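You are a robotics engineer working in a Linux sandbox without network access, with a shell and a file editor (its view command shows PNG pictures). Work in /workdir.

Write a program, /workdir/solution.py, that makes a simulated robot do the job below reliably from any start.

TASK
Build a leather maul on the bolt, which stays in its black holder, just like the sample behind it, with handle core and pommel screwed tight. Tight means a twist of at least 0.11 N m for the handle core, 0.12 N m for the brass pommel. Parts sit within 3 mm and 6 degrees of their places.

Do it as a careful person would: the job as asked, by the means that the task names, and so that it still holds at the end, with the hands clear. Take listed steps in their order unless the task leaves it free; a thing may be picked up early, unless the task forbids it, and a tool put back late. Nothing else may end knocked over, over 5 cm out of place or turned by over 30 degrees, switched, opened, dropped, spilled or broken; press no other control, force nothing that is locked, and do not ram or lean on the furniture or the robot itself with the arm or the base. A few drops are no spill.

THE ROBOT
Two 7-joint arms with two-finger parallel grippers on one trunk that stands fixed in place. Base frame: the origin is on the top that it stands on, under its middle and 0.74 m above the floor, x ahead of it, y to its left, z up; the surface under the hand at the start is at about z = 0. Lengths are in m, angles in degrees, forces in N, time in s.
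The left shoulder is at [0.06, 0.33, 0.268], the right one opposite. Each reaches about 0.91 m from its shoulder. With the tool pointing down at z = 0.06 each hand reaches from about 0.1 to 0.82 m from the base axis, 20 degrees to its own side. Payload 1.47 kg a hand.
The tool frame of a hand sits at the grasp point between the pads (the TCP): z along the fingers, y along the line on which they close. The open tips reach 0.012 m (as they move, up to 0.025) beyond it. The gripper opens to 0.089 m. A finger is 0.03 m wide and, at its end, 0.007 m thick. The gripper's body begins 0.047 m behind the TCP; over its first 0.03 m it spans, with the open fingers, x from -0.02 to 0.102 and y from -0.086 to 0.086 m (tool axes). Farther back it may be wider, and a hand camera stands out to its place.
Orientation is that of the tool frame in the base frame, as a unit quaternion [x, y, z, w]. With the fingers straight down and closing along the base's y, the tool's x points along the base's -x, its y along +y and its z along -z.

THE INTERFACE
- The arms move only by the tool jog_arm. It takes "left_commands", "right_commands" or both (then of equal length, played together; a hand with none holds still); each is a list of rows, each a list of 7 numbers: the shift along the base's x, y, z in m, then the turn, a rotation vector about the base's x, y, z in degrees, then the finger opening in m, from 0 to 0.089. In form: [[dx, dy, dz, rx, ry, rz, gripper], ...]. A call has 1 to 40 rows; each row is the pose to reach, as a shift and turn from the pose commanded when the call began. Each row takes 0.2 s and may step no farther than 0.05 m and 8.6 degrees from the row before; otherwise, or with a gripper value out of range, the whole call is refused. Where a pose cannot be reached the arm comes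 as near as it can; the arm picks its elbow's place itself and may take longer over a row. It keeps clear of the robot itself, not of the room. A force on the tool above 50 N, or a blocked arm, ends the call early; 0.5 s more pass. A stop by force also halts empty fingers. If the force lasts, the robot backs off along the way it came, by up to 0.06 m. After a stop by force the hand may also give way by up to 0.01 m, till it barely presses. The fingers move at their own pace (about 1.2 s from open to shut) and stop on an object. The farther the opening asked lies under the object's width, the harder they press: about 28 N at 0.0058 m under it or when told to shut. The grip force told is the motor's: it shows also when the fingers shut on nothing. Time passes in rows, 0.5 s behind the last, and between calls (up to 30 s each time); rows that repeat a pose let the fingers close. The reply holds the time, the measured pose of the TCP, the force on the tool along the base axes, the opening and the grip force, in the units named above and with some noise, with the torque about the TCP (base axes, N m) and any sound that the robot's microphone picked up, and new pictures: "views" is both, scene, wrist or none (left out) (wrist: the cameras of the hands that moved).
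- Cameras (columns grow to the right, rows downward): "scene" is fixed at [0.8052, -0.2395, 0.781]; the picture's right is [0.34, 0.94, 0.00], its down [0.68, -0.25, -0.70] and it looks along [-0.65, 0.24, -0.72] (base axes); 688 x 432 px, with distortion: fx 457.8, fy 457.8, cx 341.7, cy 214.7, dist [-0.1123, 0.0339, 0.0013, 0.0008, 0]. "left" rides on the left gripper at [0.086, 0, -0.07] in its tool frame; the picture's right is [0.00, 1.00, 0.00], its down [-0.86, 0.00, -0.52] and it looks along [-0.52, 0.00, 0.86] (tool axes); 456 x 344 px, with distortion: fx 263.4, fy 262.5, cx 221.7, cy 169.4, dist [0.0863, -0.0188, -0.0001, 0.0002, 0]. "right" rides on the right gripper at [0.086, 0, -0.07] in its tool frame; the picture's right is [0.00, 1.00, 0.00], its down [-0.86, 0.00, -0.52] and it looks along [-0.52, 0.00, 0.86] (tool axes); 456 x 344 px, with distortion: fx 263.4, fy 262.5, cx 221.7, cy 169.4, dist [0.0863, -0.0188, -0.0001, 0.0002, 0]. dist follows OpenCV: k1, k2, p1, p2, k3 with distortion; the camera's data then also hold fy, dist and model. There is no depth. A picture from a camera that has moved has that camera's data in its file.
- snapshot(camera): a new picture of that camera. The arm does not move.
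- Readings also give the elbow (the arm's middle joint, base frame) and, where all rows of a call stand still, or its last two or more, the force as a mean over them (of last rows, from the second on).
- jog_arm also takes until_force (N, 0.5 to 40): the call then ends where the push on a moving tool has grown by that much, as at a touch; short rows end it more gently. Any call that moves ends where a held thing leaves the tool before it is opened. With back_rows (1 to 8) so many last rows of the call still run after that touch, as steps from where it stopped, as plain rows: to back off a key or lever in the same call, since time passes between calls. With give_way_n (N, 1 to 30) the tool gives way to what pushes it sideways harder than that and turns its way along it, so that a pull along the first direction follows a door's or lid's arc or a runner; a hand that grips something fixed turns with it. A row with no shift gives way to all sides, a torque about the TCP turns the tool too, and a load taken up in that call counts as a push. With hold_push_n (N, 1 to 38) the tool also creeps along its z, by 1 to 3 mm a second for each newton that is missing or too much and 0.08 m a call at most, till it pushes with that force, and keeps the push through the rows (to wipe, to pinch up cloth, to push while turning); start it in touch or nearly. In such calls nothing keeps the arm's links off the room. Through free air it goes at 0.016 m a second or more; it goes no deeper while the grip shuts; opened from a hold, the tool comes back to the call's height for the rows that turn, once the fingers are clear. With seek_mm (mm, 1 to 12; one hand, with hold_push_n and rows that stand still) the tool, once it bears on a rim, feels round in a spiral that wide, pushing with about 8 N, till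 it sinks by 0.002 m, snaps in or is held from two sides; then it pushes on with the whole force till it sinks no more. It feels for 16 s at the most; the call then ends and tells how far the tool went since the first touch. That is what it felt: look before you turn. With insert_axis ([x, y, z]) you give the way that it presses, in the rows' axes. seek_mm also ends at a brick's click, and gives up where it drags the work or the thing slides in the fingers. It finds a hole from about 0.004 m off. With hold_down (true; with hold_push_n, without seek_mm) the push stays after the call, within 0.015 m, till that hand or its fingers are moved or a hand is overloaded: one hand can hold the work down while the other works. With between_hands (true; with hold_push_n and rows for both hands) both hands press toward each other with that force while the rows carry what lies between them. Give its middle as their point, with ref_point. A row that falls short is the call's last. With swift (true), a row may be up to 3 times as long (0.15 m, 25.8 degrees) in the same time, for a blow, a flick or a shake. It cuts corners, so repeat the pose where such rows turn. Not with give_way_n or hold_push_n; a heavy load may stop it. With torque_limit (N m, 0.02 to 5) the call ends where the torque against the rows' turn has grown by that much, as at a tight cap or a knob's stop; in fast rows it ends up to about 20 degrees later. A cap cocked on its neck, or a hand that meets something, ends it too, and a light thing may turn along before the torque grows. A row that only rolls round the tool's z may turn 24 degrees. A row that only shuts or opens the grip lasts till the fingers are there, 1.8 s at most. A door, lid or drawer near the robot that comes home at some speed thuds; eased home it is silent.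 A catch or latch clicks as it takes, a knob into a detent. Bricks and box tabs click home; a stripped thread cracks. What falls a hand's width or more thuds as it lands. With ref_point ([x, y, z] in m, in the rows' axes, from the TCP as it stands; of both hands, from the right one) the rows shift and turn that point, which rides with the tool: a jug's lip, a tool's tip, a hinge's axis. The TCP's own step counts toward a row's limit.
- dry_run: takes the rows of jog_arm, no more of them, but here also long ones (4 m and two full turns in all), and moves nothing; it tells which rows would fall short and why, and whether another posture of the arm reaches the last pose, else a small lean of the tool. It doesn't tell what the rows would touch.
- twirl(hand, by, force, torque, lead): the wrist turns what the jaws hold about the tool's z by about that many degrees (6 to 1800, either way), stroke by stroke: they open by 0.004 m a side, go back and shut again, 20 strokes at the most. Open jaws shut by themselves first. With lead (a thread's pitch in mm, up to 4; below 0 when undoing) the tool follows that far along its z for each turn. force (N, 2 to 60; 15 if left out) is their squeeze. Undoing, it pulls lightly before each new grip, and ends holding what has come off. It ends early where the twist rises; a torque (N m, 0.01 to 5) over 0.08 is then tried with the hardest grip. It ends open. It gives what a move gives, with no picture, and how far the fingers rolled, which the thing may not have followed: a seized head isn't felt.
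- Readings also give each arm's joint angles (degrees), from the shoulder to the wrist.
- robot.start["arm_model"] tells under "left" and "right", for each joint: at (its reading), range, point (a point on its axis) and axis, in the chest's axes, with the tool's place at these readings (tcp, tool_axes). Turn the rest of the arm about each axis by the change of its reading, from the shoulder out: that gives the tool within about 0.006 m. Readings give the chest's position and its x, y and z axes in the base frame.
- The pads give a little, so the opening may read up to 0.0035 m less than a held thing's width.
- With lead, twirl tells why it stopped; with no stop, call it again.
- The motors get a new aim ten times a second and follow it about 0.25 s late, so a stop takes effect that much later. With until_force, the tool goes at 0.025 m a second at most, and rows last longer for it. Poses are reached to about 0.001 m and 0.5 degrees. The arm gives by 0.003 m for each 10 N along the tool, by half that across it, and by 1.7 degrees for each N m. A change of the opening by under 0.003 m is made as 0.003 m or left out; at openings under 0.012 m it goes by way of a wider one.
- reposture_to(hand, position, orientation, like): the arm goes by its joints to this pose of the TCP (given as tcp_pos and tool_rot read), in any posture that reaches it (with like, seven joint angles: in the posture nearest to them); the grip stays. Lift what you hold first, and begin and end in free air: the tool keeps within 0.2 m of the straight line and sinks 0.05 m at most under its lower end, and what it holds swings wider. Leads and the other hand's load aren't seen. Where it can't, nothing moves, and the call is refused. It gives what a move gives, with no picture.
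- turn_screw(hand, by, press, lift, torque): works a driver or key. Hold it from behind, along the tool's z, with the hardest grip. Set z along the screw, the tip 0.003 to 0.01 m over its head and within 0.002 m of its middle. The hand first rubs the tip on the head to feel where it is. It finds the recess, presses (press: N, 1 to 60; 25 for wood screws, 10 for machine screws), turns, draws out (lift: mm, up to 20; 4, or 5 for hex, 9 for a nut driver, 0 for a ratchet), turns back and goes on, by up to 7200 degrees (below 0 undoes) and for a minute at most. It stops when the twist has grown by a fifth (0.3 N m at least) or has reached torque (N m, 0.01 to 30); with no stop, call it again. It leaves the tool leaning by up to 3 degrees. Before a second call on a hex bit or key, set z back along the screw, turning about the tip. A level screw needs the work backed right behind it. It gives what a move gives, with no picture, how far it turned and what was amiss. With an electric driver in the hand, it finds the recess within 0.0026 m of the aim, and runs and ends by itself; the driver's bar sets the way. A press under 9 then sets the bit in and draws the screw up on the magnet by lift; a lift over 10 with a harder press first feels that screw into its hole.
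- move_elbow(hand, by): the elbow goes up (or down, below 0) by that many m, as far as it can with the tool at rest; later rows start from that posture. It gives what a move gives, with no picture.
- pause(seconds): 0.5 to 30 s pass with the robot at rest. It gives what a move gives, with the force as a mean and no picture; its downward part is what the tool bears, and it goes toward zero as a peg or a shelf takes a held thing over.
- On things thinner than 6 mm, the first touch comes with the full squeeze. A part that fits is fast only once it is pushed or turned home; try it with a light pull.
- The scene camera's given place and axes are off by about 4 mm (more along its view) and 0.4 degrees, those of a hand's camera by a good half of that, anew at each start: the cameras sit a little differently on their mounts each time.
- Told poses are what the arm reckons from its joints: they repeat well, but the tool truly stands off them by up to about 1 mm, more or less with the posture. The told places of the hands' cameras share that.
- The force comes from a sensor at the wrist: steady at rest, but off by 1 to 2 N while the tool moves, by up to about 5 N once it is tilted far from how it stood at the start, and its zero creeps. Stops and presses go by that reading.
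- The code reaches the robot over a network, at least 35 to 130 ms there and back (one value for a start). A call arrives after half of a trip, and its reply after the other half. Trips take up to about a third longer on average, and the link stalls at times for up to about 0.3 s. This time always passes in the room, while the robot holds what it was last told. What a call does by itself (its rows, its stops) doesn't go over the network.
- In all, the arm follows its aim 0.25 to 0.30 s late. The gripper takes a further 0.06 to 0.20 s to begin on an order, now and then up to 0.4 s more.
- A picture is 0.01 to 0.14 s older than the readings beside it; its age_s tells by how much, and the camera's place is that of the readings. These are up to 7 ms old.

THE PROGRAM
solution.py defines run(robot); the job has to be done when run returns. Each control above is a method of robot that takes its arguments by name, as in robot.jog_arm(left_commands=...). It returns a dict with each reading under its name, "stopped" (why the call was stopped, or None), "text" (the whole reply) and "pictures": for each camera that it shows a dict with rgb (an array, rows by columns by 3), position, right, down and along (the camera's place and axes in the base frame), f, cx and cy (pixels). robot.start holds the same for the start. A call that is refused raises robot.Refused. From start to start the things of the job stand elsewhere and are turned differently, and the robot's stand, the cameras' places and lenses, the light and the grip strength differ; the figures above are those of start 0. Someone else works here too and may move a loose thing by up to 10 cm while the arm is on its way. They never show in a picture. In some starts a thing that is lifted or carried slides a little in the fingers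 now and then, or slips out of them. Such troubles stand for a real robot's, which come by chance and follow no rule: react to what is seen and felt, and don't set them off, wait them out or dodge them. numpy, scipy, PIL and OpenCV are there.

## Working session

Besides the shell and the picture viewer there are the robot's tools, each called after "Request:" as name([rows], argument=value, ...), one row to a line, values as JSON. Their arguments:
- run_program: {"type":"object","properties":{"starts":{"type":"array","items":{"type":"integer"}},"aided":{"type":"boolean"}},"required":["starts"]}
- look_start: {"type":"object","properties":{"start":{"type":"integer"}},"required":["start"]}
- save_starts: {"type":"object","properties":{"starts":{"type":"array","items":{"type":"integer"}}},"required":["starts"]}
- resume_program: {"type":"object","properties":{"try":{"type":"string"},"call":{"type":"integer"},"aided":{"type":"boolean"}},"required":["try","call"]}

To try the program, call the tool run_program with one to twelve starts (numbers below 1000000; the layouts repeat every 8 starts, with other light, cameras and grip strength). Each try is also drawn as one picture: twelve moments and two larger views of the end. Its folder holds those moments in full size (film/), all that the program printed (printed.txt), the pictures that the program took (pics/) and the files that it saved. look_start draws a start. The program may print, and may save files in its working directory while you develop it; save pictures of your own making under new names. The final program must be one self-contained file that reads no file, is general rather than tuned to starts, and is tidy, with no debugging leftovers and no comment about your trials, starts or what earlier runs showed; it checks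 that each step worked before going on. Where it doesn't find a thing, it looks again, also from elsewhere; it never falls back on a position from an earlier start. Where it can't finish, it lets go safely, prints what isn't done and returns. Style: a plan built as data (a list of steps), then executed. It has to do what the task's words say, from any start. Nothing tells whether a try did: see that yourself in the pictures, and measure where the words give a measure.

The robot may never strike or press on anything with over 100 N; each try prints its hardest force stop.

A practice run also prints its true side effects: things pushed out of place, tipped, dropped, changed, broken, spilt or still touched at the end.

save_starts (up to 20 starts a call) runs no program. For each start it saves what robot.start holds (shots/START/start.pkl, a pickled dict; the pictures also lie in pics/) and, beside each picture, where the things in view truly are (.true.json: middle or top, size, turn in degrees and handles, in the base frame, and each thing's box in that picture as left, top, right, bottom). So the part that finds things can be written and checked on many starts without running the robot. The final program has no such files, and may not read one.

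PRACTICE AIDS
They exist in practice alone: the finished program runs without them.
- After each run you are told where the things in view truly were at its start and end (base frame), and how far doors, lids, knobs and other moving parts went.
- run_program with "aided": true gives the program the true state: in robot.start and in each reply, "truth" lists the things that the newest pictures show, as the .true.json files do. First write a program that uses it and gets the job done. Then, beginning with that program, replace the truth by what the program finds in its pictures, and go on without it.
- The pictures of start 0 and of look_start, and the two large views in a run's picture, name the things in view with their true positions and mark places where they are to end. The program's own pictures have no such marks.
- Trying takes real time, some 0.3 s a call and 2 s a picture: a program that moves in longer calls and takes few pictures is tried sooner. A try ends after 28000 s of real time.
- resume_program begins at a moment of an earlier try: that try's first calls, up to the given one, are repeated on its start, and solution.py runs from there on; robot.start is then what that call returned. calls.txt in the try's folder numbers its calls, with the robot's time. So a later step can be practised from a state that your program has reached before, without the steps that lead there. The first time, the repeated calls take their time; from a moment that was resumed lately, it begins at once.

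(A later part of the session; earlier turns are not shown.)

```bash
cd /workdir && sed -n 1,330p src/e_job.py
```

```text
# --------------------------------------------------------------------------------------------
# The job
# --------------------------------------------------------------------------------------------

LOOKOUTS = ((0.44, 0.20, 0.27), (0.28, 0.17, 0.24), (0.20, -0.20, 0.26))   # y to the hand's own side
SEARCH_POSTS = [(x, y, 0.26) for x in (0.19, 0.33, 0.48) for y in (-0.27, -0.09, 0.09, 0.27)]
UNSEEN_BENCH = [(0.23, 0.0, 0.5, 0.14)]
UNSEEN_SAMPLE = [(0.03, y, 0.065, 0.27) for y in (-0.135, 0.135)]
BEHIND_HOLDER = ((-0.08, 0.20), (-0.30, 0.30))
FREE_BENCH = ((0.15, 0.405), (-0.22, 0.225))
HOVER, ASTRIDE_ROD = 0.045, 0.020
MOST_SLIDE = 2   # pixels
CLEAR_LEAD = 0.04
TRIES = 10
THREAD_ENTRY = {CORE: 0.004, POMMEL: 0.003}   # how deep a part slips over its thread before that bites
SEATED_TWIST = 0.08
AIMED_SPARE, LEAST_SPARE = 0.09, 0.03   # twist beyond what is needed
FEWEST_TURNS, MOST_TURNS = 2.5, 6.0
# Grips for tightening: tilt, share of the pads, yaws, and how far the hand bears down against a cone's lift.
TOP_GRIP, SIDE_GRIP = (0, 0.5, YAWS, 0.0), (80, 0.7, np.arange(125.0, 240.0, 5.0), 0.004)


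class Job:
    """What is known of the bench and of the maul so far, and the steps that work on them."""

    def __init__(self, robot):
        self.rig = Rig(robot)
        self.rng = np.random.default_rng(0)
        self.parts, self.built, self.washers = [], [], []
        self.bolt, self.sample, self.hold = {}, None, None
        self.surveyed = False
        self.course, self.shunned, self.mishaps = None, [], 0

    # What stands in the way

    def stack_top(self):
        return SEAT + sum(SHAPES[name].height for name in self.built)

    def rod_top(self):
        return CORE_FOOT + CORE_TOP if CORE in self.built else BOLT_TOP

    def fixtures(self):
        pillars = [] if self.surveyed else list(UNSEEN_BENCH)
        if self.sample is None:
            pillars += UNSEEN_SAMPLE
        else:
            x, y = self.sample[:2]
            pillars += stand_pillars(self.sample) + [(x, y, 0.030, 0.07), (x, y, 0.024, 0.11), (x, y, 0.018, 0.25)]
            pillars += [(x + 0.040, y + along, 0.007, 0.032) for along in np.linspace(-0.045, 0.045, 10)]
        if self.bolt:
            foot = np.mean(list(self.bolt.values()), axis=0) * [1, 1, 0] + SEAT * UP
            pillars += stand_pillars(foot) + [(*foot[:2], 0.007, self.rod_top())]
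            for name in self.built:
                pillars.append(part_pillars(SHAPES[name], foot)[0])
                foot = foot + SHAPES[name].height * UP
        return pillars

    def pillars(self, but=()):
        return self.fixtures() + [pillar for part in self.parts if part not in but
                                  for pillar in part_pillars(part.shape, part.foot, part.up)]

    def hidden(self, view, foot):
        """Whether something tall stands between the camera and the foot."""
        pillars = self.pillars(but=[part for part in self.parts if part.near(foot)]) + TRUNK_PILLARS
        tall = np.array([pillar for pillar in pillars if pillar[3] > 0.022 and pillar not in UNSEEN_BENCH])
        line = np.linspace(foot + 0.01 * UP, view.pos, 60)
        return pillar_gaps(line, np.full(len(line), 0.002), tall).min() < 0

    # Going about

    def tool_spheres(self, hand):
        spheres = hand_spheres(self.rig.gap(hand))
        return np.vstack([spheres, self.hold.spheres()]) if self.hold and self.hold.hand == hand else spheres

    def go(self, hand, goal):
        space, start = Space(hand, self.rig.joints(other_hand(hand)), self.pillars()), self.rig.joints(hand)
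        path = find_path(space, start, goal, self.tool_spheres(hand), self.rng, direct=not self.shunned)
        if path is None:
            raise Blocked(f"no free way was found for the {hand} arm")
        self.rig.follow(hand, path)

    def parked(self, hand):
        return np.linalg.norm(self.rig.pos(hand) - forward(hand, PARKED)[0][0]) < 0.01

    def travel(self, reach):
        """Take a hand to the top of its way down, with the other arm out of the way."""
        self.course = reach
        if not self.parked(other_hand(reach.hand)):
            self.go(other_hand(reach.hand), PARKED)
        self.go(reach.hand, reach.postures[2])

    def back_out(self, reach):
        """Take a hand up again the way that it came down."""
        self.rig.move(reach.hand, forward(reach.hand, reach.postures[1])[0][0], reach.axes, pace=0.012)
        self.rig.follow(reach.hand, reach.postures[2:])

    def reach(self, hand, place, offset, tilt, lifts, tool_spheres, but=(), roll=None, **options):
        """The best way to the place, with the wrist near `roll` if that is given; or None."""
        space, now = Space(hand, PARKED, self.pillars(but)), self.rig.joints(hand)
        now[6] = now[6] if roll is None else roll
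        return best_reach(space, now, self.shunned, np.array(place), offset, tilt, lifts, tool_spheres, **options)

    def look_from(self, hand, place, yaw=0.0, tilt=0.0):
        """A picture with the tool at the place, or None if it can't go there."""
        reach = self.reach(hand, place, np.zeros(3), tilt, (0.0, 0.0), self.tool_spheres(hand),
                           yaws=[yaw], enough=0.03)
        if reach is None:
            return None
        self.travel(reach)
        return self.look_past_hold(hand)

    def look_past_hold(self, hand):
        view = self.rig.look(hand)
        if self.hold and self.hold.hand == hand:
            view.free[self.hold.mask(view)] = 0
        return view

    def room(self, reach, but):
        """The room along a way down, as far as it matters; there is none while the tall core may be anywhere."""
        space = Space(reach.hand, PARKED, self.pillars(but))
        gaps = space.clearance(reach.postures, self.tool_spheres(reach.hand), bench=False)
        return -1.0 if self.missing(CORE) else min(*gaps, GOOD_CLEARANCE)

    def approach(self, reach, place, but=()):
        """Go to the top of a way down; tells a picture of the place, or None if that shows less room than planned."""
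        self.travel(reach)
        planned, view = self.room(reach, but), self.look_past_hold(reach.hand)
        self.refresh(view, area_round(place, 0.13))
        return view if self.room(reach, but) > planned - 0.003 else None

    # Finding things

    def survey(self):
        sightings = [sighting for hand in HANDS for sighting in self.survey_with(hand)]
        self.parts = [part for part in merge(sightings) if part.weight > 0.55]
        self.surveyed = True

    def survey_with(self, hand):
        """Find the bolt and the parts, and true up the hand's camera on them; each new try looks from elsewhere."""
        side = np.array([1.0, -MIRROR[hand][1], 1.0])
        aside = 0.04 * round_about(5)[self.mishaps % 5] * bool(self.mishaps)
        views = [view for place in LOOKOUTS if (view := self.look_from(hand, place * side + aside))]
        if self.sample is None:
            self.read_sample(hand, views)
        holder = find_holder(views)
        if holder is None:
            raise Mishap("the holder was not seen")
        close = [view for yaw in (80.0, 0.0, -80.0)
                 if (view := self.look_from(hand, holder + [0.02, 0.0, 0.20] + aside / 2, yaw))]
        sightings = [s for view in views + close for s in sight_parts(view) if not self.hidden(view, s.foot)]
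        rings = [[s for s in part.sightings if s.name == part.name] for part in merge(sightings)
                 if part.shape.bore]
        marks = [[(s.view, s.foot) for s in seen] for seen in rings if len(seen) > 1]
        self.rig.mount[hand] = calibrate(marks)
        top = find_bolt(close, holder).foot
        tips = [(view, fit_outline([view], bolt_outline, top).foot) for view in close]
        marks = [[(s.view, fit_shape([s.view], SHAPES[s.name], s.foot, reaches=(4, 2, 1.5)).foot) for s in seen]
                 for seen in rings if len(seen) > 1]
        self.rig.mount[hand] = calibrate(marks + [tips])
        bolt = find_bolt(close, holder)
        if bolt.score < 0.45:
            raise Mishap("the bolt was not seen")
        self.bolt[hand] = bolt.foot
        for s in sightings:
            s.view.remount(self.rig.mount[hand])
            s.foot = fit_shape([s.view], SHAPES[s.name], s.foot, reaches=(4, 2, 1.5)).foot
        return sightings

    def read_sample(self, hand, earlier):
        for y in (0.13, -0.13, 0.0, 0.22, -0.22):
            view = self.look_from(hand, (0.24, y, 0.27), tilt=-25.0)
            foot = view and find_maul(view, BEHIND_HOLDER, SAMPLE_GRIP_FOOT)
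            if foot is not None:
                self.sample = fit_outline([view, *earlier], grip_outline, foot, (5, 3, 2, 1.5)).foot
                self.washers = read_grip(view, foot)
                return
        raise Mishap("the sample was not seen")

    def refresh(self, view, area=BENCH):
        """Bring what is known of the parts in an area up to date with a picture."""
        seen = [s for s in sight_parts(view, area) if not self.hidden(view, s.foot)]
        for part in list(self.parts):
            match = next((s for s in seen if np.linalg.norm(s.foot - part.foot) < 0.008), None)
            if part.fallen:
                seen = [s for s in seen if not part.near(s.foot)]
            elif match:
                seen.remove(match)
                part.add(match)
            elif not self.hidden(view, part.foot) and bare(view, part.foot):
                self.parts.remove(part)
        for sighting in seen:
            if sighting.score > 0.5:
                self.note(Part(sighting.name, sighting.foot, sightings=[sighting]))

    def note(self, part, keep=()):
        part.moved = True
        self.parts = [part] + [other for other in self.parts if other in keep or not other.near(part.foot)]

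    def named(self, name):
        return [part for part in self.parts if part.name == name]

    def surplus(self, name):
        """How many more such parts are thought to be on the bench, on the bolt or in a hand than there are."""
        known = [part.name for part in (*self.parts, self.hold) if part] + self.built
        return known.count(name) - [*HEAD, CORE, *self.washers, POMMEL].count(name)

    def missing(self, name):
        return self.surplus(name) < 0

    def search(self, name):
        """Look over the bench for a missing part, which may have fallen over."""
        views, guesses = [], []
        for hand in sorted(HANDS, key=self.parked):
            here = self.rig.pos(hand)
            for post in sorted(SEARCH_POSTS, key=lambda post: np.linalg.norm(post - here)):
                if view := self.look_from(hand, post):
                    views.append(view)
                    self.refresh(view)
                    self.note_fallen(name, guesses, views)
                    if len(views) > 1 and not self.missing(name):
                        return

    def note_fallen(self, name, guesses, views, area=BENCH):
        """Add the last picture's guesses; take the best that two pictures bear out better than a part known there."""
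        others = [part for part in self.parts if part.name != name and self.surplus(part.name) <= 0]
        taken = np.array(self.fixtures() + TRUNK_PILLARS + [(*part.foot[:2], 0.012, SEAT) for part in others])
        guesses += sight_fallen(views[-1], name, taken, area)
        best, least = None, 0.55
        for guess in guesses:
            showing = [view for view in views if not self.hidden(view, guess.foot)
                       and view.sample(outline(view, guess.shape, guess.foot, guess.up)[0])[1].mean() > 0.8]
            if views[-1] in showing[1:] and (fit := guess.fit_anyhow(showing)).score > least:
                found = Part(name, fit.foot, fit.up)
                rivals = [part.fit(showing).score + 0.15 * (part.name == name)
                          for part in self.parts if part.near(found.foot) and part not in others]
                if found.fallen and clear_of(taken, found.foot[None]).all() and fit.score > max(rivals, default=0):
                    best, least = found, fit.score
        if best:
            self.note(best, keep=others)
        return best

    def choose(self, name):
        """The parts of that name, or only one that was moved; the bench is searched if one is missing."""
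        if self.missing(name):
            self.search(name)
        if not self.named(name):
            raise Failed(f"no {name} was found")
        return [part for part in self.named(name) if part.moved][:1] or self.named(name)

    # Taking parts

    def grasps(self, part):
        """The ways to take a part, the best first: tilt, the foot's place in the tool frame, yaws, extra cost."""
        heading, level = np.degrees(np.arctan2(part.up[1], part.up[0])), abs(part.up[2]) > LEVEL
        if part.up[2] > (LEVEL if part.shape.rod else ASLANT):
            return [(tilt, hold_offset(part.shape, tilt, share) - higher * UP @ tool_axes(0.0, float(tilt)),
                     YAWS if level else [heading, heading + 180],
                     0 if (tilt, share) == GRIPS[0] else 30 + 0.5 * abs(tilt) + 40 * abs(share - 0.5))
                    for higher in (0.0, 0.003)[:1 + part.fallen] for tilt, share in GRIPS]
        poses = [(heading + (180 if tilt > 0 else 0), tilt) for tilt in RIGHTING_TILTS]
        return [(tilt, fallen_offset(part, yaw, tilt), YAWS if level else [yaw], 0) for yaw, tilt in poses
                if release_tilts(part.shape, standing_tilt(part.up @ tool_axes(yaw, float(tilt))))]

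    def best_grasp(self, parts, without=()):
        """The cost of the best grasp, its part and the way to it: upright if there is room for that."""
        options = []
        for grasps in zip(*map(self.grasps, parts)):
            for part, (tilt, offset, yaws, extra) in zip(parts, grasps):
                lifts = (0.03, 0.085) if part.shape.rod and not part.fallen else (0.04, 0.135)
                spheres = hand_spheres(width_of(part.shape) + PLAY)
                for hand in HANDS:
                    if reach := self.reach(hand, part.foot, offset, tilt, lifts, spheres, (part, *without), yaws=yaws):
                        options.append((reach.cost + extra, part, reach))
            if any(reach.clearance >= GOOD_CLEARANCE for _, _, reach in options):
                break
        return min(options, key=lambda option: option[0], default=(np.inf, None, None))

    def plan_grasp(self, parts):
        """One of the parts and the way to it, or a neighbour that is better put aside first."""
        cost, part, reach = self.best_grasp(parts)
        if reach is None or reach.clearance < GOOD_CLEARANCE:
            for neighbour in self.parts:
                near = [p for p in parts if np.linalg.norm(p.foot - neighbour.foot) < neighbour.shape.height + 0.06
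                        and not p.rests_on(neighbour)]
                if near and neighbour not in parts and self.best_grasp(near, [neighbour])[0] < cost - 50:
                    other = self.best_grasp([neighbour])
                    if other[0] < cost:
                        return other[1:]
        if reach is None:
            raise Failed(f"the {parts[0].name} is out of reach")
        return part, reach

    def take(self, part, reach):
        rig, hand, name, planned = self.rig, reach.hand, part.name, part.foot
        rig.set_fingers(hand, width_of(part.shape) + PLAY)
        view = self.approach(reach, planned, but=[part])
        if not view or part not in self.parts or part.name != name or np.linalg.norm(part.foot - planned) > 0.004:
            raise Mishap(f"the {name}, or something near it, is not where it was")
        rig.follow(hand, reach.postures[1:2])
        try:
            self.close_on(part, self.confirm(part, [view, rig.look(hand)]), reach)
        finally:
            self.back_out(reach)

    def confirm(self, part, views):
        """The part's exact place in the last, close picture, if it is still there and lies as was thought."""
        view = views[-1]
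        fit = part.fit([view], reaches=WIDE_SEARCH)
        if (part.fallen or fit.score < 0.5) and self.note_fallen(part.name, [], views, area_round(part.foot, 0.02)):
            raise Mishap(f"the {part.name} does not lie as was thought")
        if part.shape.flips and not part.fallen:
            flipped = Part(part.name, part.foot + part.shape.height * UP, -UP)
            if flipped.fit([view], reaches=WIDE_SEARCH).score > max(fit.score + 0.1, 0.4):
                self.note(flipped)
                raise Mishap(f"the {part.name} lies upside down")
        least = 0.22 if part.name == POMMEL else 0.35   # the dome has a soft outline
        if fit.score < least or np.linalg.norm(fit.foot - part.foot) > 0.005:
            self.parts.remove(part)
            raise Blocked(f"the {part.name} is no longer where it was")
        part.foot = fit.foot
        return fit

    def close_on(self, part, fit, reach):
        rig, hand, shape = self.rig, reach.hand, part.shape
        pos = fit.foot - reach.axes @ reach.offset
        if rig.move(hand, pos + reach.back(0.024), reach.axes, until_force=6) or rig.move(
                hand, pos, reach.axes, pace=0.003, until_force=6):
            raise Blocked(f"the fingers met something beside the {part.name}")
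```

```bash
cd /workdir && sed -n 330,624p src/e_job.py
```

```text
            raise Blocked(f"the fingers met something beside the {part.name}")
        if np.linalg.norm(rig.pos(hand) - pos) > 0.002:
            raise Blocked(f"the hand fell short of the {part.name}")
        rig.set_fingers(hand, width_of(shape) - SQUEEZE)
        if not self.between_fingers(hand, shape):
            rig.set_fingers(hand, width_of(shape) + PLAY)
            raise Mishap(f"the fingers did not close on the {part.name}")
        self.parts.remove(part)
        view = rig.look(hand)
        foot, up = np.array([fit.foot - view.tcp, fit.up]) @ view.tool_axes * [1, 0, 1]
        self.hold = Hold(hand, part.name, foot, unit(up), None if part.fallen else view)

    def between_fingers(self, hand, shape):
        return -0.0055 < self.rig.gap(hand) - width_of(shape) < 0.0015

    def check_hold(self):
        hold = self.hold
        if hold and not self.between_fingers(hold.hand, hold.shape):
            self.let_go()
            raise Mishap(f"the {hold.name} has slipped out of the fingers")

    def let_go(self):
        hold, self.hold = self.hold, None
        self.rig.set_fingers(hold.hand, width_of(hold.shape) + PLAY)

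    def free_spot(self):
        """The way to a place on the bench where the held part can be let go."""
        hold = self.hold
        spots = bench_grid(0.0, 0.01, FREE_BENCH).reshape(-1, 3)
        pillars = np.array(self.pillars() + TRUNK_PILLARS)
        room = pillar_gaps(spots, np.full(len(spots), hold.shape.radius), pillars)
        room = np.minimum((room - 0.05 * (pillars[:, 3] > 0.05)).min(axis=1), 0.06)
        merit = room - 0.05 * np.linalg.norm(spots - self.rig.pos(hold.hand), axis=1)
        spheres = hand_spheres(width_of(hold.shape) + PLAY)
        for tilt in release_tilts(hold.shape, standing_tilt(hold.up)):
            lifts = (0.02 + 0.02 * np.cos(np.radians(tilt)), 0.135)
            for spot in spots[np.argsort(-merit)[:200:10]]:
                reach = self.reach(hold.hand, spot + hold.foot_height(tilt) * UP, hold.foot, tilt, lifts, spheres)
                if reach and reach.clearance >= GOOD_CLEARANCE / 2:
                    return spot, reach
        raise Failed(f"there is no room to put the {hold.name} down")

    def set_down(self):
        """Put the held part on the bench, as nearly upright as the hand can turn it."""
        rig, hold = self.rig, self.hold
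        spot, reach = self.free_spot()
        if not self.approach(reach, spot):
            raise Mishap(f"the place for the {hold.name} is not free")
        rig.follow(hold.hand, reach.postures[1:2])
        self.check_hold()
        if not rig.move(hold.hand, reach.pos + 0.015 * UP, reach.axes, until_force=5):
            rig.move(hold.hand, reach.pos - 0.001 * UP, pace=0.0015, until_force=3)
        self.let_go()
        if reach.tilt == standing_tilt(hold.up):
            self.note(Part(hold.name, spot))
        self.back_out(reach)

    def fetch(self, name):
        """End with the named part held upright, straight below the hand."""
        for _ in range(2 * TRIES):
            self.check_hold()
            if self.hold and self.hold.name == name and self.hold.true:
                return
            if self.missing(CORE):
                self.choose(CORE)
            if self.hold:
                self.set_down()
            else:
                self.take(*self.plan_grasp(self.choose(name)))
        raise Failed(f"the {name} could not be taken upright")

    # Building

    def on_axis(self, hand, height):
        return self.bolt[hand] * [1, 1, 0] + height * UP

    def hover(self, hand, offset, roll=None):
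        """Bring the tool's point `offset` above the rod."""
        place = self.on_axis(hand, self.rod_top() + HOVER)
        reach = self.reach(hand, place, offset, 0, (0.0, 0.0), self.tool_spheres(hand), roll=roll)
        if reach is None:
            raise Failed("the bolt is out of reach")
        self.travel(reach)
        return reach

    def over_rod(self, name, roll=None):
        """Bring the named part just above the rod; tells the tool's height for a foot at z = 0."""
        self.fetch(name)
        rig, hold = self.rig, self.hold
        reach = self.hover(hold.hand, hold.foot, roll)
        self.check_hold()
        if slide_between(hold.seen, rig.look(hold.hand), hold.mask(hold.seen)) > MOST_SLIDE:
            hold.seen = None
            raise Mishap(f"the {name} has slid in the fingers")
        rig.move(hold.hand, reach.pos - (HOVER - 0.012) * UP, reach.axes)
        return hold.foot[2]

    def lower(self, hand, height, pace, force):
        """Go straight down, to the height or to a touch; tells how far above the height that is."""
        self.rig.move(hand, self.rig.aim[hand][0] * [1, 1, 0] + height * UP, pace=pace, until_force=force)
        return self.rig.pos(hand)[2] - height

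    def withdraw(self, hand):
        reach = self.hold.foot[2] if self.hold else tip_reach(self.rig.gap(hand))
        self.rig.rise(hand, max(self.rod_top() + reach + HOVER - self.rig.aim[hand][0][2], 0.0))

    def enter(self, hand, height):
        """Go down to the height, feeling for the hole if the held part meets the rod's end."""
        for _ in range(2):
            short = self.lower(hand, height, 0.0015, 4)
            self.check_hold()
            if short < 0.0015:
                return
            self.rig.jog(hand, np.zeros((3, 6)), hold_push_n=8, seek_mm=4)
            if self.rig.pos(hand)[2] < height + 0.0015:
                return
        self.hold.seen = None
        raise Mishap(f"the {self.hold.name} did not go over the rod")

    def slide_on(self, name):
        """Slide a part down the rod: onto the stack, or as far as the palm allows."""
        level = self.over_rod(name)
        hand, shape = self.hold.hand, self.hold.shape
        shoulder = CORE_FOOT + SHAPES[CORE].rod[1] if CORE in self.built else BOLT_TOP
        lowest = max(level + self.stack_top() - 0.001, self.rod_top() - PALM_DEPTH + 0.005)
        try:
            self.enter(hand, max(level + shoulder - 0.006, lowest + 0.002))
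            if self.lower(hand, lowest, 0.004, 8) > 0.004 and self.between_fingers(hand, shape):
                self.rig.jog(hand, np.zeros((10, 6)), hold_push_n=15)
                if self.rig.pos(hand)[2] > lowest + 0.004:
                    self.hold.seen = None
                    raise Mishap(f"the {name} did not go down to its place")
            self.let_go()
        finally:
            self.withdraw(hand)

    def stack_lead(self, name):
        """How much better the hovering hand sees the stack with the named part than without it."""
        view, top = self.rig.look(self.course.hand), self.on_axis(self.course.hand, self.stack_top())
        part, below = SHAPES[name], SHAPES[self.built[-1]] if self.built else BOSS
        return face_match(view, top + part.height * UP, part) - face_match(view, top, below)

    def slipped_on(self, name):
        """Whether a part that was lost over the rod is on the stack, after a nudge in case it hangs on the tip."""
        hand = self.course.hand
        lost = self.mishaps and not self.hold and self.missing(name)
        if not lost or np.hypot(*(self.rig.pos(hand) - self.bolt[hand])[:2]) > 0.04:
            return False
        self.rig.set_fingers(hand, ASTRIDE_ROD)
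        self.hover(hand, tip_reach(ASTRIDE_ROD) * UP)
        self.lower(hand, self.rod_top() + tip_reach(ASTRIDE_ROD) - 0.008, 0.003, 3)
        self.withdraw(hand)
        return self.stack_lead(name) > CLEAR_LEAD

    def thread(self, name):
        """Put a part with a bore on the stack, and see that it is there."""
        if not self.slipped_on(name):
            self.slide_on(name)
            if self.stack_lead(name) < -CLEAR_LEAD:
                raise Mishap(f"the {name} is not on the stack")
        self.built.append(name)

    def thread_band(self, band):
        self.thread(self.washers[band])

    def screw(self, name):
        """Set a part on its thread and run it down to its seat."""
        self.fetch(name)
        rig, hand = self.rig, self.hold.hand
        level = self.over_rod(name, roll=-110 * MIRROR[hand][1])
        try:
            self.enter(hand, level + self.rod_top() - THREAD_ENTRY[name])
            turned = stroke = 200
            rig.jog(hand, rolls(turned, 10), hold_push_n=5, torque_limit=0.1)
            while stroke > 90 and turned < 360 * MOST_TURNS:
                stroke = rig.twirl(hand, 480, SEATED_TWIST)
                turned += stroke
            if not FEWEST_TURNS < turned / 360 < MOST_TURNS:
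                self.unscrew()
                raise Mishap(f"the thread of the {name} did not take")
            self.let_go()
            self.built.append(name)
        finally:
            self.withdraw(hand)

    def tighten(self, name, needed):
        """Twist the topmost part by its brass; for the core from the side, as the fingers slip on its thin rod."""
        rig, brass = self.rig, Shape("brass", SHAPES[name].profile)
        opening = width_of(brass) + 2.5 * PLAY
        tilt, share, yaws, press = SIDE_GRIP if SHAPES[name].rod else TOP_GRIP
        offset, lifts = hold_offset(brass, tilt, share), (0.045 * np.cos(np.radians(tilt)), 0.135)
        feet = {hand: self.on_axis(hand, self.stack_top() - brass.height + 0.001) for hand in HANDS}
        reaches = [self.reach(hand, feet[hand], offset, tilt, lifts, hand_spheres(opening), yaws=yaws)
                   for hand in HANDS]
        reach = min(filter(None, reaches), key=lambda reach: reach.cost, default=None)
        if reach is None:
            raise Failed(f"the {name} is out of reach")
        rig.set_fingers(reach.hand, opening)
        self.travel(reach)
        rig.follow(reach.hand, reach.postures[1:2])
        try:
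            if rig.move(reach.hand, reach.pos, reach.axes, pace=0.004, until_force=6):
                raise Blocked(f"the fingers met something beside the {name}")
            twist = self.wring(reach.hand, brass, feet[reach.hand], press, needed + AIMED_SPARE)
        finally:
            self.back_out(reach)
        if twist < needed + LEAST_SPARE:
            raise Mishap(f"the {name} took a twist of only {twist:.2f} N m")

    def wring(self, hand, shape, middle, press, aim):
        """Grip, swing step by step and let go; tells the hardest twist, less what the open hand reads."""
        rig, opening = self.rig, self.rig.opening[hand]
        twists = [rig.twist(hand, middle)]
        rig.set_fingers(hand, 0.0)
        if self.between_fingers(hand, shape):
            rig.rise(hand, -press)
            while len(twists) < 13 and twists[-1] - twists[0] < aim:
                twists.append(rig.twist(hand, middle, 2.0))
            rig.rise(hand, press)
        rig.set_fingers(hand, opening)
        return np.max(twists - np.linspace(twists[0], rig.twist(hand, middle), len(twists)))

    def unscrew(self):
        """Take the part off its thread again, to be set down and gripped afresh."""
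        rig, hold = self.rig, self.hold
        hold.seen = None
        for _ in range(int(MOST_TURNS / 2)):
            rig.twirl(hold.hand, -720, 0.3)
            if self.between_fingers(hold.hand, hold.shape):
                break
        rig.set_fingers(hold.hand, width_of(hold.shape) - SQUEEZE)
        self.check_hold()
        if rig.move(hold.hand, rig.pos(hold.hand) + 0.008 * UP, pace=0.001, until_force=5):
            self.let_go()
            self.built.append(hold.name)
            raise Failed(f"the {hold.name} is stuck on its thread")

    def inspect(self):
        """Look at the finished maul from the side."""
        for hand in sorted(HANDS, key=self.parked):
            x, y, _ = self.bolt[hand]
            view = self.look_from(hand, (x + 0.20, y, 0.27), tilt=-25.0)
            foot = view and find_maul(view, ((x - 0.01, x + 0.01), (y - 0.01, y + 0.01)), GRIP_FOOT)
            if foot is not None and read_grip(view, np.array([x, y, GRIP_FOOT])) == self.washers:
                return
        raise Failed("the maul does not look like the sample")

    # Keeping on

    def attempt(self, action, *arguments):
        """Do a step, trying again after each mishap."""
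        self.shunned, self.mishaps = [], 0
        while True:
            try:
                return action(self, *arguments)
            except Mishap as mishap:
                self.mishaps += 1
                if self.mishaps == TRIES:
                    raise
                print(f"{mishap}; trying again")
                if isinstance(mishap, Blocked) and self.course:
                    self.shunned.append(self.course)

    def empty_hands(self):
        self.check_hold()
        if self.hold:
            self.set_down()


PLAN = [
    ("find the bolt, the sample and the parts", Job.survey),
    *[(f"put on the {name}", Job.thread, name) for name in HEAD],
    (f"screw on the {CORE}", Job.screw, CORE),
    (f"tighten the {CORE}", Job.tighten, CORE, 0.11),
    *[(f"put on washer {band + 1}", Job.thread_band, band) for band in range(BANDS)],
    (f"screw on the {POMMEL}", Job.screw, POMMEL),
    (f"tighten the {POMMEL}", Job.tighten, POMMEL, 0.12),
    ("compare the maul with the sample", Job.inspect),
]


def run(robot):
    job = Job(robot)
    for index, (_, *step) in enumerate(PLAN):
        try:
            job.attempt(*step)
        except Exception as failure:   # whatever stopped the job, the hands are still to be emptied
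            print(f"Stopped because {failure}. Not done: {'; '.join(words for words, *_ in PLAN[index:])}.")
            break
    else:
        print("The maul is built.")
    try:
        job.attempt(Job.empty_hands)
    except Failed as failure:
        print(f"A part is still held, because {failure}.")
```

```bash
cd /workdir && cat src/a_kin.py; sed -n 44,70p runs/042_start3/dbg.txt
```

```text
"""Build a leather maul on its bolt, like the sample behind it.

The hand cameras find the bolt and the loose parts and read the order of the washers off the sample.
Then the steps of PLAN, at the end of this file, are done one by one. Each step checks its own result
and is tried again, after a fresh look, if a part was moved, slid in the fingers or fell.

Lengths are in m, angles in degrees, forces in N and twists in N m.
"""
import heapq
from dataclasses import dataclass, field

import cv2
import numpy as np
from scipy.ndimage import maximum_filter
from scipy.optimize import least_squares
from scipy.spatial.transform import Rotation

HANDS = ("right", "left")
UP = np.array([0.0, 0.0, 1.0])


class Failed(Exception):
    """A step could not be done."""


# --------------------------------------------------------------------------------------------
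# The arms. Figures are those of the right arm with all joints at zero, from its shoulder;
# the left arm is its mirror image.
# --------------------------------------------------------------------------------------------

SHOULDER = np.array([0.06, -0.33, 0.268])
MIRROR = {"right": np.array([1.0, 1.0, 1.0]), "left": np.array([1.0, -1.0, 1.0])}
ELBOW = np.array([0.0525, 0.0, 0.293])
WRIST = np.array([-0.025, 0.0, 0.6355])
TCP = np.array([-0.101, 0.0, 0.8825])
JOINT_POINTS = (np.zeros(3), np.zeros(3), np.zeros(3), ELBOW, WRIST, WRIST, TCP)
TOOL_FLIP = np.array([-1.0, -1.0, 1.0])
JOINT_LOW = np.array([-165.0, -105.0, -165.0, 30.0, -150.0, -80.0, -160.0])
JOINT_HIGH = np.array([165.0, 105.0, 165.0, 174.0, 150.0, 150.0, 160.0])
PARKED = np.array([95.0, 0.0, -125.0, 90.0, 0.0, 90.0, 0.0])
PALM_DEPTH = 0.047
FULL_OPENING = 0.089

LINK_CAPSULES = (
    (1, (0, 0, -0.08), (0, -0.003, 0), 0.050),
    (2, (0, 0.03, 0), (0, 0.085, 0), 0.052),
    (2, (0, 0.088, 0.03), (0, 0.085, 0.10), 0.044),
    (2, (0, 0.05, 0.12), (0, 0, 0.14), 0.048),
    (3, (0, 0, 0.18), (0.0525, 0.02, 0.293), 0.052),
    (4, (0.0525, -0.02, 0.293), (0.0525, -0.07, 0.293), 0.050),
    (4, (0.01, -0.065, 0.31), (-0.025, -0.05, 0.35), 0.046),
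    (4, (-0.025, 0, 0.37), (-0.025, 0, 0.49), 0.043),
    (5, (-0.025, -0.03, 0.53), (-0.025, -0.065, 0.57), 0.034),
    (5, (-0.025, -0.06, 0.60), (-0.025, -0.055, 0.6355), 0.038),
    (6, (-0.025, -0.025, 0.6355), (-0.025, 0.008, 0.6355), 0.045),
    (6, (-0.06, 0, 0.625), (-0.095, 0, 0.62), 0.044),
    (6, (-0.101, 0, 0.645), (-0.101, 0, 0.7325), 0.040),
)


def other_hand(hand):
    return HANDS[1 - HANDS.index(hand)]


def beads(start, end, radius, spacing=0.035):
    """Spheres (x, y, z, radius) along a line."""
    count = int(np.ceil(np.linalg.norm(np.subtract(end, start)) / spacing)) + 1
    return np.column_stack([np.linspace(start, end, count), np.full(count, radius)])


LINK_SPHERES = np.vstack([beads(*capsule[1:]) for capsule in LINK_CAPSULES])
LINK_OF_SPHERE = np.concatenate([[c[0]] * len(beads(*c[1:])) for c in LINK_CAPSULES])


def unit(v):
    return v / np.maximum(np.linalg.norm(v, axis=-1, keepdims=True), 1e-12)


def dot(a, b):
    return np.sum(a * b, axis=-1)


def wrap(degrees):
    return (degrees + 180.0) % 360.0 - 180.0


def turn(axis, degrees):
    """Rotation matrices about the y or z axis, for any array of angles."""
    c, s = np.cos(np.radians(degrees)), np.sin(np.radians(degrees))
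    o, i = np.zeros_like(c), np.ones_like(c)
    cells = {"y": [c, o, s, o, i, o, -s, o, c], "z": [c, -s, o, s, c, o, o, o, i]}[axis]
    return np.stack(cells, axis=-1).reshape(np.shape(c) + (3, 3))


def tool_axes(yaw, tilt=0.0):
    """Fingers down, the camera on the side of `yaw`; a tilt leans the hand away from it."""
    return turn("z", yaw) @ np.diag([1.0, -1.0, -1.0]) @ turn("y", tilt)


def link_frames(joints):
    """Rotation and shift of each link of the right arm, for an array of postures."""
    rot = np.broadcast_to(np.eye(3), (len(joints), 3, 3))
    pos = np.broadcast_to(SHOULDER, (len(joints), 3))
    frames = []
    for i, point in enumerate(JOINT_POINTS):
        turned = rot @ turn("zy"[i % 2], joints[:, i])
        rot, pos = turned, pos + (rot - turned) @ point
        frames.append((rot, pos))
    return frames


def forward(hand, joints):
    """Places and axes of the tool for an array of postures."""
    rot, pos = link_frames(np.atleast_2d(joints))[-1]
    mirror = MIRROR[hand]
    return (rot @ TCP + pos) * mirror, rot * TOOL_FLIP * np.outer(mirror, mirror)


def inverse(hand, pos, axes, swing, flipped):
    """Postures that reach the poses, or NaN. `swing` sets the wrist round the tool's axis."""
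    mirror = MIRROR[hand]
    rot7 = axes * np.outer(mirror, mirror) * TOOL_FLIP
    z6 = rot7[..., 2]
    reach = pos * mirror - SHOULDER
    inward = unit(dot(reach, z6)[..., None] * z6 - reach)
    angle = np.radians(swing)[..., None]
    x6 = np.cos(angle) * inward + np.sin(angle) * np.cross(z6, inward)
    y6 = np.cross(z6, x6)
    q7 = np.arctan2(dot(rot7[..., 0], y6), dot(rot7[..., 0], x6))
    wrist = reach + (WRIST - TCP)[0] * x6 + (WRIST - TCP)[2] * z6
    fore = WRIST - ELBOW
    with np.errstate(invalid="ignore", divide="ignore"):
        bend = np.arccos((dot(wrist, wrist) - ELBOW @ ELBOW - fore @ fore)
                         / (2 * np.linalg.norm(ELBOW) * np.linalg.norm(fore)))
        q4 = bend + np.arctan2(ELBOW[0], ELBOW[2]) - np.arctan2(fore[0], fore[2])
        rot4 = turn("y", np.degrees(q4))
        local = ELBOW + rot4 @ fore
        slope = np.arctan2(local[..., 0], local[..., 2])
        line = unit(wrist)
        across = unit(y6 - dot(y6, line)[..., None] * line)
        share = (-dot(y6, line) / dot(y6, across) / np.tan(q4 - slope))[..., None]
        outward = share * across + np.sqrt(1 - share ** 2) * np.cross(across, line)
    rot3 = np.stack([outward, np.cross(line, outward), line], axis=-1) @ turn("y", -np.degrees(slope))
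    sign = np.where(flipped, -1.0, 1.0)
    q1 = np.arctan2(sign * rot3[..., 1, 2], sign * rot3[..., 0, 2])
    q2 = sign * np.arccos(np.clip(rot3[..., 2, 2], -1, 1))
    q3 = np.arctan2(sign * rot3[..., 2, 1], -sign * rot3[..., 2, 0])
    rest = np.swapaxes(rot3 @ rot4, -1, -2) @ np.stack(np.broadcast_arrays(x6, y6, z6), axis=-1)
    q5 = np.arctan2(-rest[..., 0, 1], rest[..., 1, 1])
    q6 = np.arctan2(-rest[..., 2, 0], rest[..., 2, 2])
    return np.degrees(np.stack(np.broadcast_arrays(q1, q2, q3, q4, q5, q6, q7), axis=-1))


def in_range(joints):
    return np.all((joints >= JOINT_LOW) & (joints <= JOINT_HIGH), axis=-1)


def tip_reach(opening):
    """How far the finger tips stand out beyond the TCP; they swing on 55 mm links."""
    return np.sqrt(0.055 ** 2 - (opening / 2 - 0.009) ** 2) - 0.030


def hand_spheres(opening):
    """The gripper as spheres in the tool frame; the first two mark the middles of the pads."""
    tip, pad = tip_reach(opening), opening / 2
    pads = [(0, side * (pad + 0.002), tip - 0.014, 0.002) for side in (-1, 1)]
    half = [(x, pad + 0.0035, tip - 0.004, 0.004) for x in (-0.0115, 0.0, 0.0115)]
    half += [(x, pad + 0.005, tip - 0.016, 0.007) for x in (-0.009, 0.009)]
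    half += [(x, pad + 0.007, tip - 0.032, 0.009) for x in (-0.008, 0.008)]
    half += [(0, pad + 0.013, tip - 0.046, 0.015), (0, pad + 0.024, tip - 0.060, 0.013),
             (0, 0.046 + 0.32 * opening, -0.04 - 0.33 * opening, 0.013),
             (0, 0.032, -0.067, 0.022), (0, 0.023, -0.095, 0.030), (0, 0.012, -0.130, 0.038),
             (0, 0.044, -0.168, 0.015)]
    middle = [(0, 0, -0.067, 0.022), (-0.041, 0, -0.100, 0.025), (-0.041, 0, -0.125, 0.025),
              (0.087, 0, -0.072, 0.022), (0.055, 0, -0.100, 0.012)]
    half = np.array(half)
    return np.vstack([pads, half, half * [1, -1, 1, 1], middle])


def arm_spheres(hand, joints, tool_spheres):
    """Centres (posture, sphere, 3) and radii of the links' spheres, then of the tool's."""
    frames = link_frames(joints)
    centres = [LINK_SPHERES[LINK_OF_SPHERE == i + 1, :3] @ np.swapaxes(rot, 1, 2) + pos[:, None]
               for i, (rot, pos) in enumerate(frames[:6])]
    rot, pos = frames[6]
    on_tool = tool_spheres[:, :3] * MIRROR[hand] * TOOL_FLIP + TCP
    centres.append(on_tool @ np.swapaxes(rot, 1, 2) + pos[:, None])
    radii = np.concatenate([LINK_SPHERES[:, 3], tool_spheres[:, 3]])
    return np.concatenate(centres, axis=1) * MIRROR[hand], radii


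# --------------------------------------------------------------------------------------------
# Free space and paths through it
# --------------------------------------------------------------------------------------------

WALL_X = -0.175
# The robot keeps GUARD from its own arms and stays outside the balls round their bases;
# the middles of its pads keep PAD_GUARD from those balls.
GUARD, PAD_GUARD = 0.011, 0.024
BASE_BALLS = np.array([(x, y, z, radius) for y in (-0.33, 0.33) for x, z, radius in (
    (0.033, 0.081, 0.063), (0.074, 0.063, 0.064), (0.068, 0.135, 0.053))])
TRUNK_SPHERES = np.vstack([beads((0, 0, 0.10), (-0.14, 0, 0.85), 0.020, 0.025),
                           beads((-0.07, 0.008, 0.092), (0.048, 0.008, 0.092), 0.022, 0.02),
                           beads((-0.07, -0.008, 0.092), (0.048, -0.008, 0.092), 0.022, 0.02), BASE_BALLS])
TRUNK_PILLARS = [(0, 0, 0.050, 0.047), (0, 0, 0.042, 0.085)] + [
    (0.06, y, radius, top) for y in (-0.33, 0.33) for radius, top in ((0.064, 0.012), (0.047, 0.32))]
NEIGHBOURS = ((0.42, 0.07), (0.55, 0.33))   # beyond this |y|, other work stands this high


def sphere_gaps(centres, radii, others, other_radii):
    squares = (dot(centres, centres)[..., None] + dot(others, others)[..., None, :]
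               - 2 * centres @ np.swapaxes(others, -1, -2))
    return np.sqrt(np.maximum(squares, 0)) - radii[:, None] - other_radii


def pillar_gaps(centres, radii, pillars):
    """Gaps to upright cylinders (x, y, radius, top) that stand on the bench."""
    aside = np.hypot(centres[..., 0, None] - pillars[:, 0],
                     centres[..., 1, None] - pillars[:, 1]) - pillars[:, 2]
    above = centres[..., 2, None] - pillars[:, 3]
    outside = np.hypot(np.maximum(aside, 0), np.maximum(above, 0))
    return outside + np.minimum(np.maximum(aside, above), 0) - radii[:, None]


class Space:
    """What one arm has to keep clear of, given the other arm's posture."""

    def __init__(self, hand, other_joints, pillars):
        self.hand = hand
        centres, radii = arm_spheres(other_hand(hand), other_joints[None], hand_spheres(FULL_OPENING))
        self.spheres = np.vstack([TRUNK_SPHERES, np.column_stack([centres[0], radii + GUARD])])
        self.pillars = np.array(TRUNK_PILLARS + list(pillars), float)

    def gaps(self, joints, tool_spheres, bench=True):
        """The gap at each posture to each obstacle. The links are known less exactly than the hand."""
        centres, radii = arm_spheres(self.hand, np.atleast_2d(joints), tool_spheres)
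        link = np.concatenate([LINK_OF_SPHERE, np.full(len(tool_spheres), 7)])
        own, outer, moving = link <= 2, link >= 5, link >= 2
        own_radii, radii = radii[own] + GUARD, radii + np.where(link < 7, 0.004, 0.0)
        c, r, pads = centres[:, moving], radii[moving], centres[:, link == 7][:, :2]
        gaps = [sphere_gaps(c, r, self.spheres[:, :3], self.spheres[:, 3]).min(axis=(1, 2)),
                sphere_gaps(centres[:, outer], radii[outer], centres[:, own], own_radii).min(axis=(1, 2)),
                sphere_gaps(pads, np.full(2, PAD_GUARD), BASE_BALLS[:, :3], BASE_BALLS[:, 3]).min(axis=(1, 2)),
                (c[..., 0] - r - WALL_X).min(axis=1)]
        for beyond, height in NEIGHBOURS:
            gaps.append((np.maximum(beyond - np.abs(c[..., 1]), c[..., 2] - height) - r).min(axis=1))
        solid = np.ones(len(r), bool) if bench else r > 0.01
        gaps.append((c[:, solid, 2] - r[solid]).min(axis=1))
        return np.column_stack([*gaps, pillar_gaps(centres[:, outer], radii[outer], self.pillars).min(axis=1)])

    def clearance(self, joints, tool_spheres, bench=True):
        return self.gaps(joints, tool_spheres, bench).min(axis=1)


def stopovers(hand, start, goal, rng, count):
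    """Postures with the fingers down that a path may pass through."""
    ends, _ = forward(hand, np.array([start, goal]))
    pos = rng.uniform((0.16, -0.36, 0.16), (0.48, 0.36, 0.40), (count, 3))
    near = ends[rng.integers(0, 2, count)] + rng.uniform((0, -0.06, 0), (0.16, 0.06, 0.25), (count, 3))
    pos = np.where(rng.random((count, 1)) < 0.5, near, pos)
    joints = inverse(hand, pos, tool_axes(np.zeros(count)), rng.uniform(-30, 30, count),
                     rng.random(count) < 0.5)
    share = np.clip(rng.uniform(-0.5, 1.5, count), 0, 1)
    joints[:, 6] = start[6] + share * (goal[6] - start[6])
    return joints[in_range(joints)]


def find_path(space, start, goal, tool_spheres, rng, direct=True, margin=0.025):
    """Postures from start to goal between which the joints can move straight, or None.

    Near an end that has less room than the margin, the path may have as little as that end."""
    ends = np.array([start, goal])
    end_pos, _ = forward(space.hand, ends)
    end_gaps = space.gaps(ends, tool_spheres)
    end_gaps = np.minimum(end_gaps, np.maximum(end_gaps.min(axis=1, keepdims=True), 0.007))
    end_gaps = np.minimum(0.7 * end_gaps, end_gaps - 0.002)

    def clear(joints):
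        pos, _ = forward(space.hand, joints)
        away = np.linalg.norm(pos[:, None] - end_pos, axis=2, keepdims=True)
        need = np.minimum(margin, (end_gaps + 0.1 * away).min(axis=1))
        return (space.gaps(joints, tool_spheres) >= need).all(axis=1)

    def line_clear(a, b):
        line = np.linspace(a, b, int(np.abs(b - a).max() / 1.5) + 3)
        return clear(line[::6]).all() and clear(line).all()

    if direct and line_clear(start, goal):
        return [goal]
    for count in (200, 600):
        nodes = stopovers(space.hand, start, goal, rng, count)
        nodes = np.vstack([ends, nodes[clear(nodes)]])
        heights = forward(space.hand, nodes)[0][:, 2]
        cost = np.linalg.norm((nodes[:, None] - nodes) * [1, 1, 0.7, 1, 0.5, 0.5, 0.2], axis=2)
        cost += 10 + 50 * heights
        queue, came_from = [(0.0, 0.0, 0, 0)], {}
        for _ in range(4 * count):
            if not queue:
                break
            _, spent, node, parent = heapq.heappop(queue)
            if node in came_from or (node and not line_clear(nodes[parent], nodes[node])):
                continue
            came_from[node] = parent
            if node == 1:
                path = []
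                while node:
                    path.insert(0, nodes[node])
                    node = came_from[node]
                return path
            for i in set(range(1 if node else 2, len(nodes))) - set(came_from):
                ahead = 0.0 if i == 1 else 1.5 * cost[i, 1]
                heapq.heappush(queue, (spent + cost[node, i] + ahead, spent + cost[node, i], i, node))
    return [goal] if line_clear(start, goal) else None

44 67.5 repos l [249.7  -0.6 199.6] [ 59 -15   1 137   0  58 -20] F [-0.2  0.   0.5] T [  0 -30  10] g 88.8/0 {dq: 1} 
45 snap left
  bolt {'right': array([224.8,  -0.3, 118.2]), 'left': array([225.6,   0.7, 117.5])} sample [ 10.2 131.  122.5] ['bla', 'tan', 'bro', 'bro', 'red', 'tan', 'red', 'bro', 'bro', 'tan', 'bla']
  parts 46 mm rawhide disc 352 -141 w3.3; tan washer 74 191 w2.2; 58 mm rawhide disc 320 -258 w3.2; 50 mm rawhide disc 125 -231 w5.4; 42 mm rawhide disc 216 -129 w6.1; tan washer 372 16 w4.3; tan washer 108 131 w4.4; 54 mm rawhide disc 96 -7 w5.8; red washer 220 94 w5.4; black washer 337 104 w2.6; brown washer 163 202 w3.2; red washer 294 285 w2.5; brass plate 215 -313 w3.5; brown washer 179 306 w3.1; steel spacer 416 -186 w0.8; handle core 59 -138 w2.4; brass pommel 76 251 w3.6; brown washer 361 300 w1.2; brown washer 413 72 w1.5
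  grasp brass pommel [ 76.7 251.4] right tilt -20 clear 2 [ 73  30  14 122   0  11 159]
46 99.3 jog_a r [ 467.9 -565.6  390.9] [  80    0 -110   90    0   90    0] F [ 0.2  0.1 -0.3] T [-30  30   0] g 45.1/0 {n: 2, d: [0.0, 0.0, 0.0, 0.0, 0.0, 0.0, 45.4]} 
47 100.8 repos l [288.3 -35.5 285.2] [ 74  -9 -16 117   0  72 -15] F [ 0.4 -0.2  0.2] T [20 70  0] g 88.8/0 {dq: 3} 
48 102.1 repos l [324.7 -44.8 370.8] [ 91  -4 -34  97  -2  86 -10] F [-0.1  0.   0.1] T [ 10 -20   0] g 88.8/0 {dq: 4} 
49 103.6 repos l [476.6 124.5 368.6] [ 87  -3 -59  95  -1  87  -6] F [ 0.1 -0.3  0.8] T [40  0  0] g 88.8/0 {dq: 8} 
50 104.9 repos l [528.5 346.3 374.6] [ 91  -7 -88  92  -6  89   1] F [0.2 0.1 0.2] T [-10  20  10] g 88.8/0 {dq: 8} 
51 106.3 repos l [466.9 566.1 391.8] [  88    0 -119   90    1   90    0] F [-0.3  0.   0.2] T [ 20 -30  20] g 88.8/0 {dq: 6} 
52 108.7 repos r [ 571.8 -336.   349.4] [ 69   3 -70  97   0  75  40] F [ 0.1  0.  -0.6] T [-20  10   0] g 45.1/0 {dq: 4} 
53 110.3 repos r [541.6 -73.7 276.1] [ 67   7 -39 105   0  60  79] F [ 0.2  0.  -0.8] T [-10  10   0] g 45.1/0 {dq: 0} 
54 112.7 repos r [370.3 140.5 201. ] [ 60  11  -4 112   0  45 119] F [ 0.3 -0.3 -0.3] T [30 30 10] g 45.1/0 {dq: 0} 
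55 reposture_to EXC reposture_to was refused: it found no way there; nothing moved [ 98.5 240.9 165.1] [ 55.  14.  31. 119.   0.  30. 159.]
56 114.2 jog_a r [309.2 178.  186.5] [ 64  12  -1 114   1  41 128] F [ 0.2  0.2 -0.5] T [-20  30  10] g 45.1/0 {n: 4, d: [-61.0, 37.5, -14.5, 2.8, 2.7, -2.5, 45.4]} 
57 116.4 jog_a r [242.2 208.4 176. ] [ 68  12   3 116   4  37 136] F [ 0.3  0.1 -0.3] T [-20  30  10] g 45.1/0 {n: 4, d: [-66.6, 29.8, -11.0, 2.7, 3.7, -2.6, 45.4]} 
58 117.8 jog_a r [171.8 229.  168.5] [ 72  12   6 117   6  34 145] F [ 0.4 -0.4  0.2] T [40 50 20] g 45.1/0 {n: 4, d: [-70.6, 21.1, -7.3, 2.3, 4.4, -2.7, 45.4]} 
59 119.3 jog_a r [107.7 239.5 165.5] [ 75  12   9 119  10  31 151] F [-0.1  0.  -0.3] T [  0 -10   0] g 45.1/0 {n: 4, d: [-73.1, 12.0, -3.2, 1.8, 5.1, -2.7, 45.4]} 
     > right hand out of reach, approached as far as the arm can: row 4 (row 4: the arm would meet the other arm; short by 0.009 m and 1.0 degrees) | right joints allow a turn about the tool's z of: [0.0, -10.0]
## reposture_to was refused: it found no way there; nothing moved; trying again
  grasp brass pommel [ 76.7 251.4] right tilt -20 clear 2 [ 73  30  14 122   0  11 159]
60 reposture_to EXC reposture_to was refused: it found no way there; nothing moved [ 98.5 240.9 165.1] [ 55.  14.  31. 119.   0.  30. 159.]
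61 148.1 jog_a r [106.4 239.5 164.8] [ 75  12   9 119   9  31 151] F [0.1 0.4 0. ] T [-60  20  10] g 45.1/0 {n: 1, d: [-2.4, 0.2, -1.9, -0.1, 0.1, -0.1, 45.4]} 
62 148.9 jog_a r [106.4 239.9 164.7] [ 75  13   9 119   9  31 151] F [ 0.3 -0.1  0. ] T [ 0 40 20] g 45.1/0 {n: 1, d: [-2.2, 0.1, -0.9, -0.0, 0.1, -0.1, 45.4]} 
63 149.8 jog_a r [106.4 239.9 164.7] [ 75  13   9 119   9  31 151] F [ 0.3 -0.3 -0.3] T [50 50 10] g 45.1/0 {n: 1, d: [-2.3, 0.4, 0.5, 0.2, 0.2, -0.1, 45.4]} 
64 150.6 jog_a r [106.4 239.9 164.7] [ 75  13   9 119   9  31 151] F [ 0.3 -0.2 -0.2] T [30 50 20] g 45.1/0 {n: 1, d: [-7.9, 1.0, 0.4, 0.4, 0.7, -0.7, 45.4]} 
```

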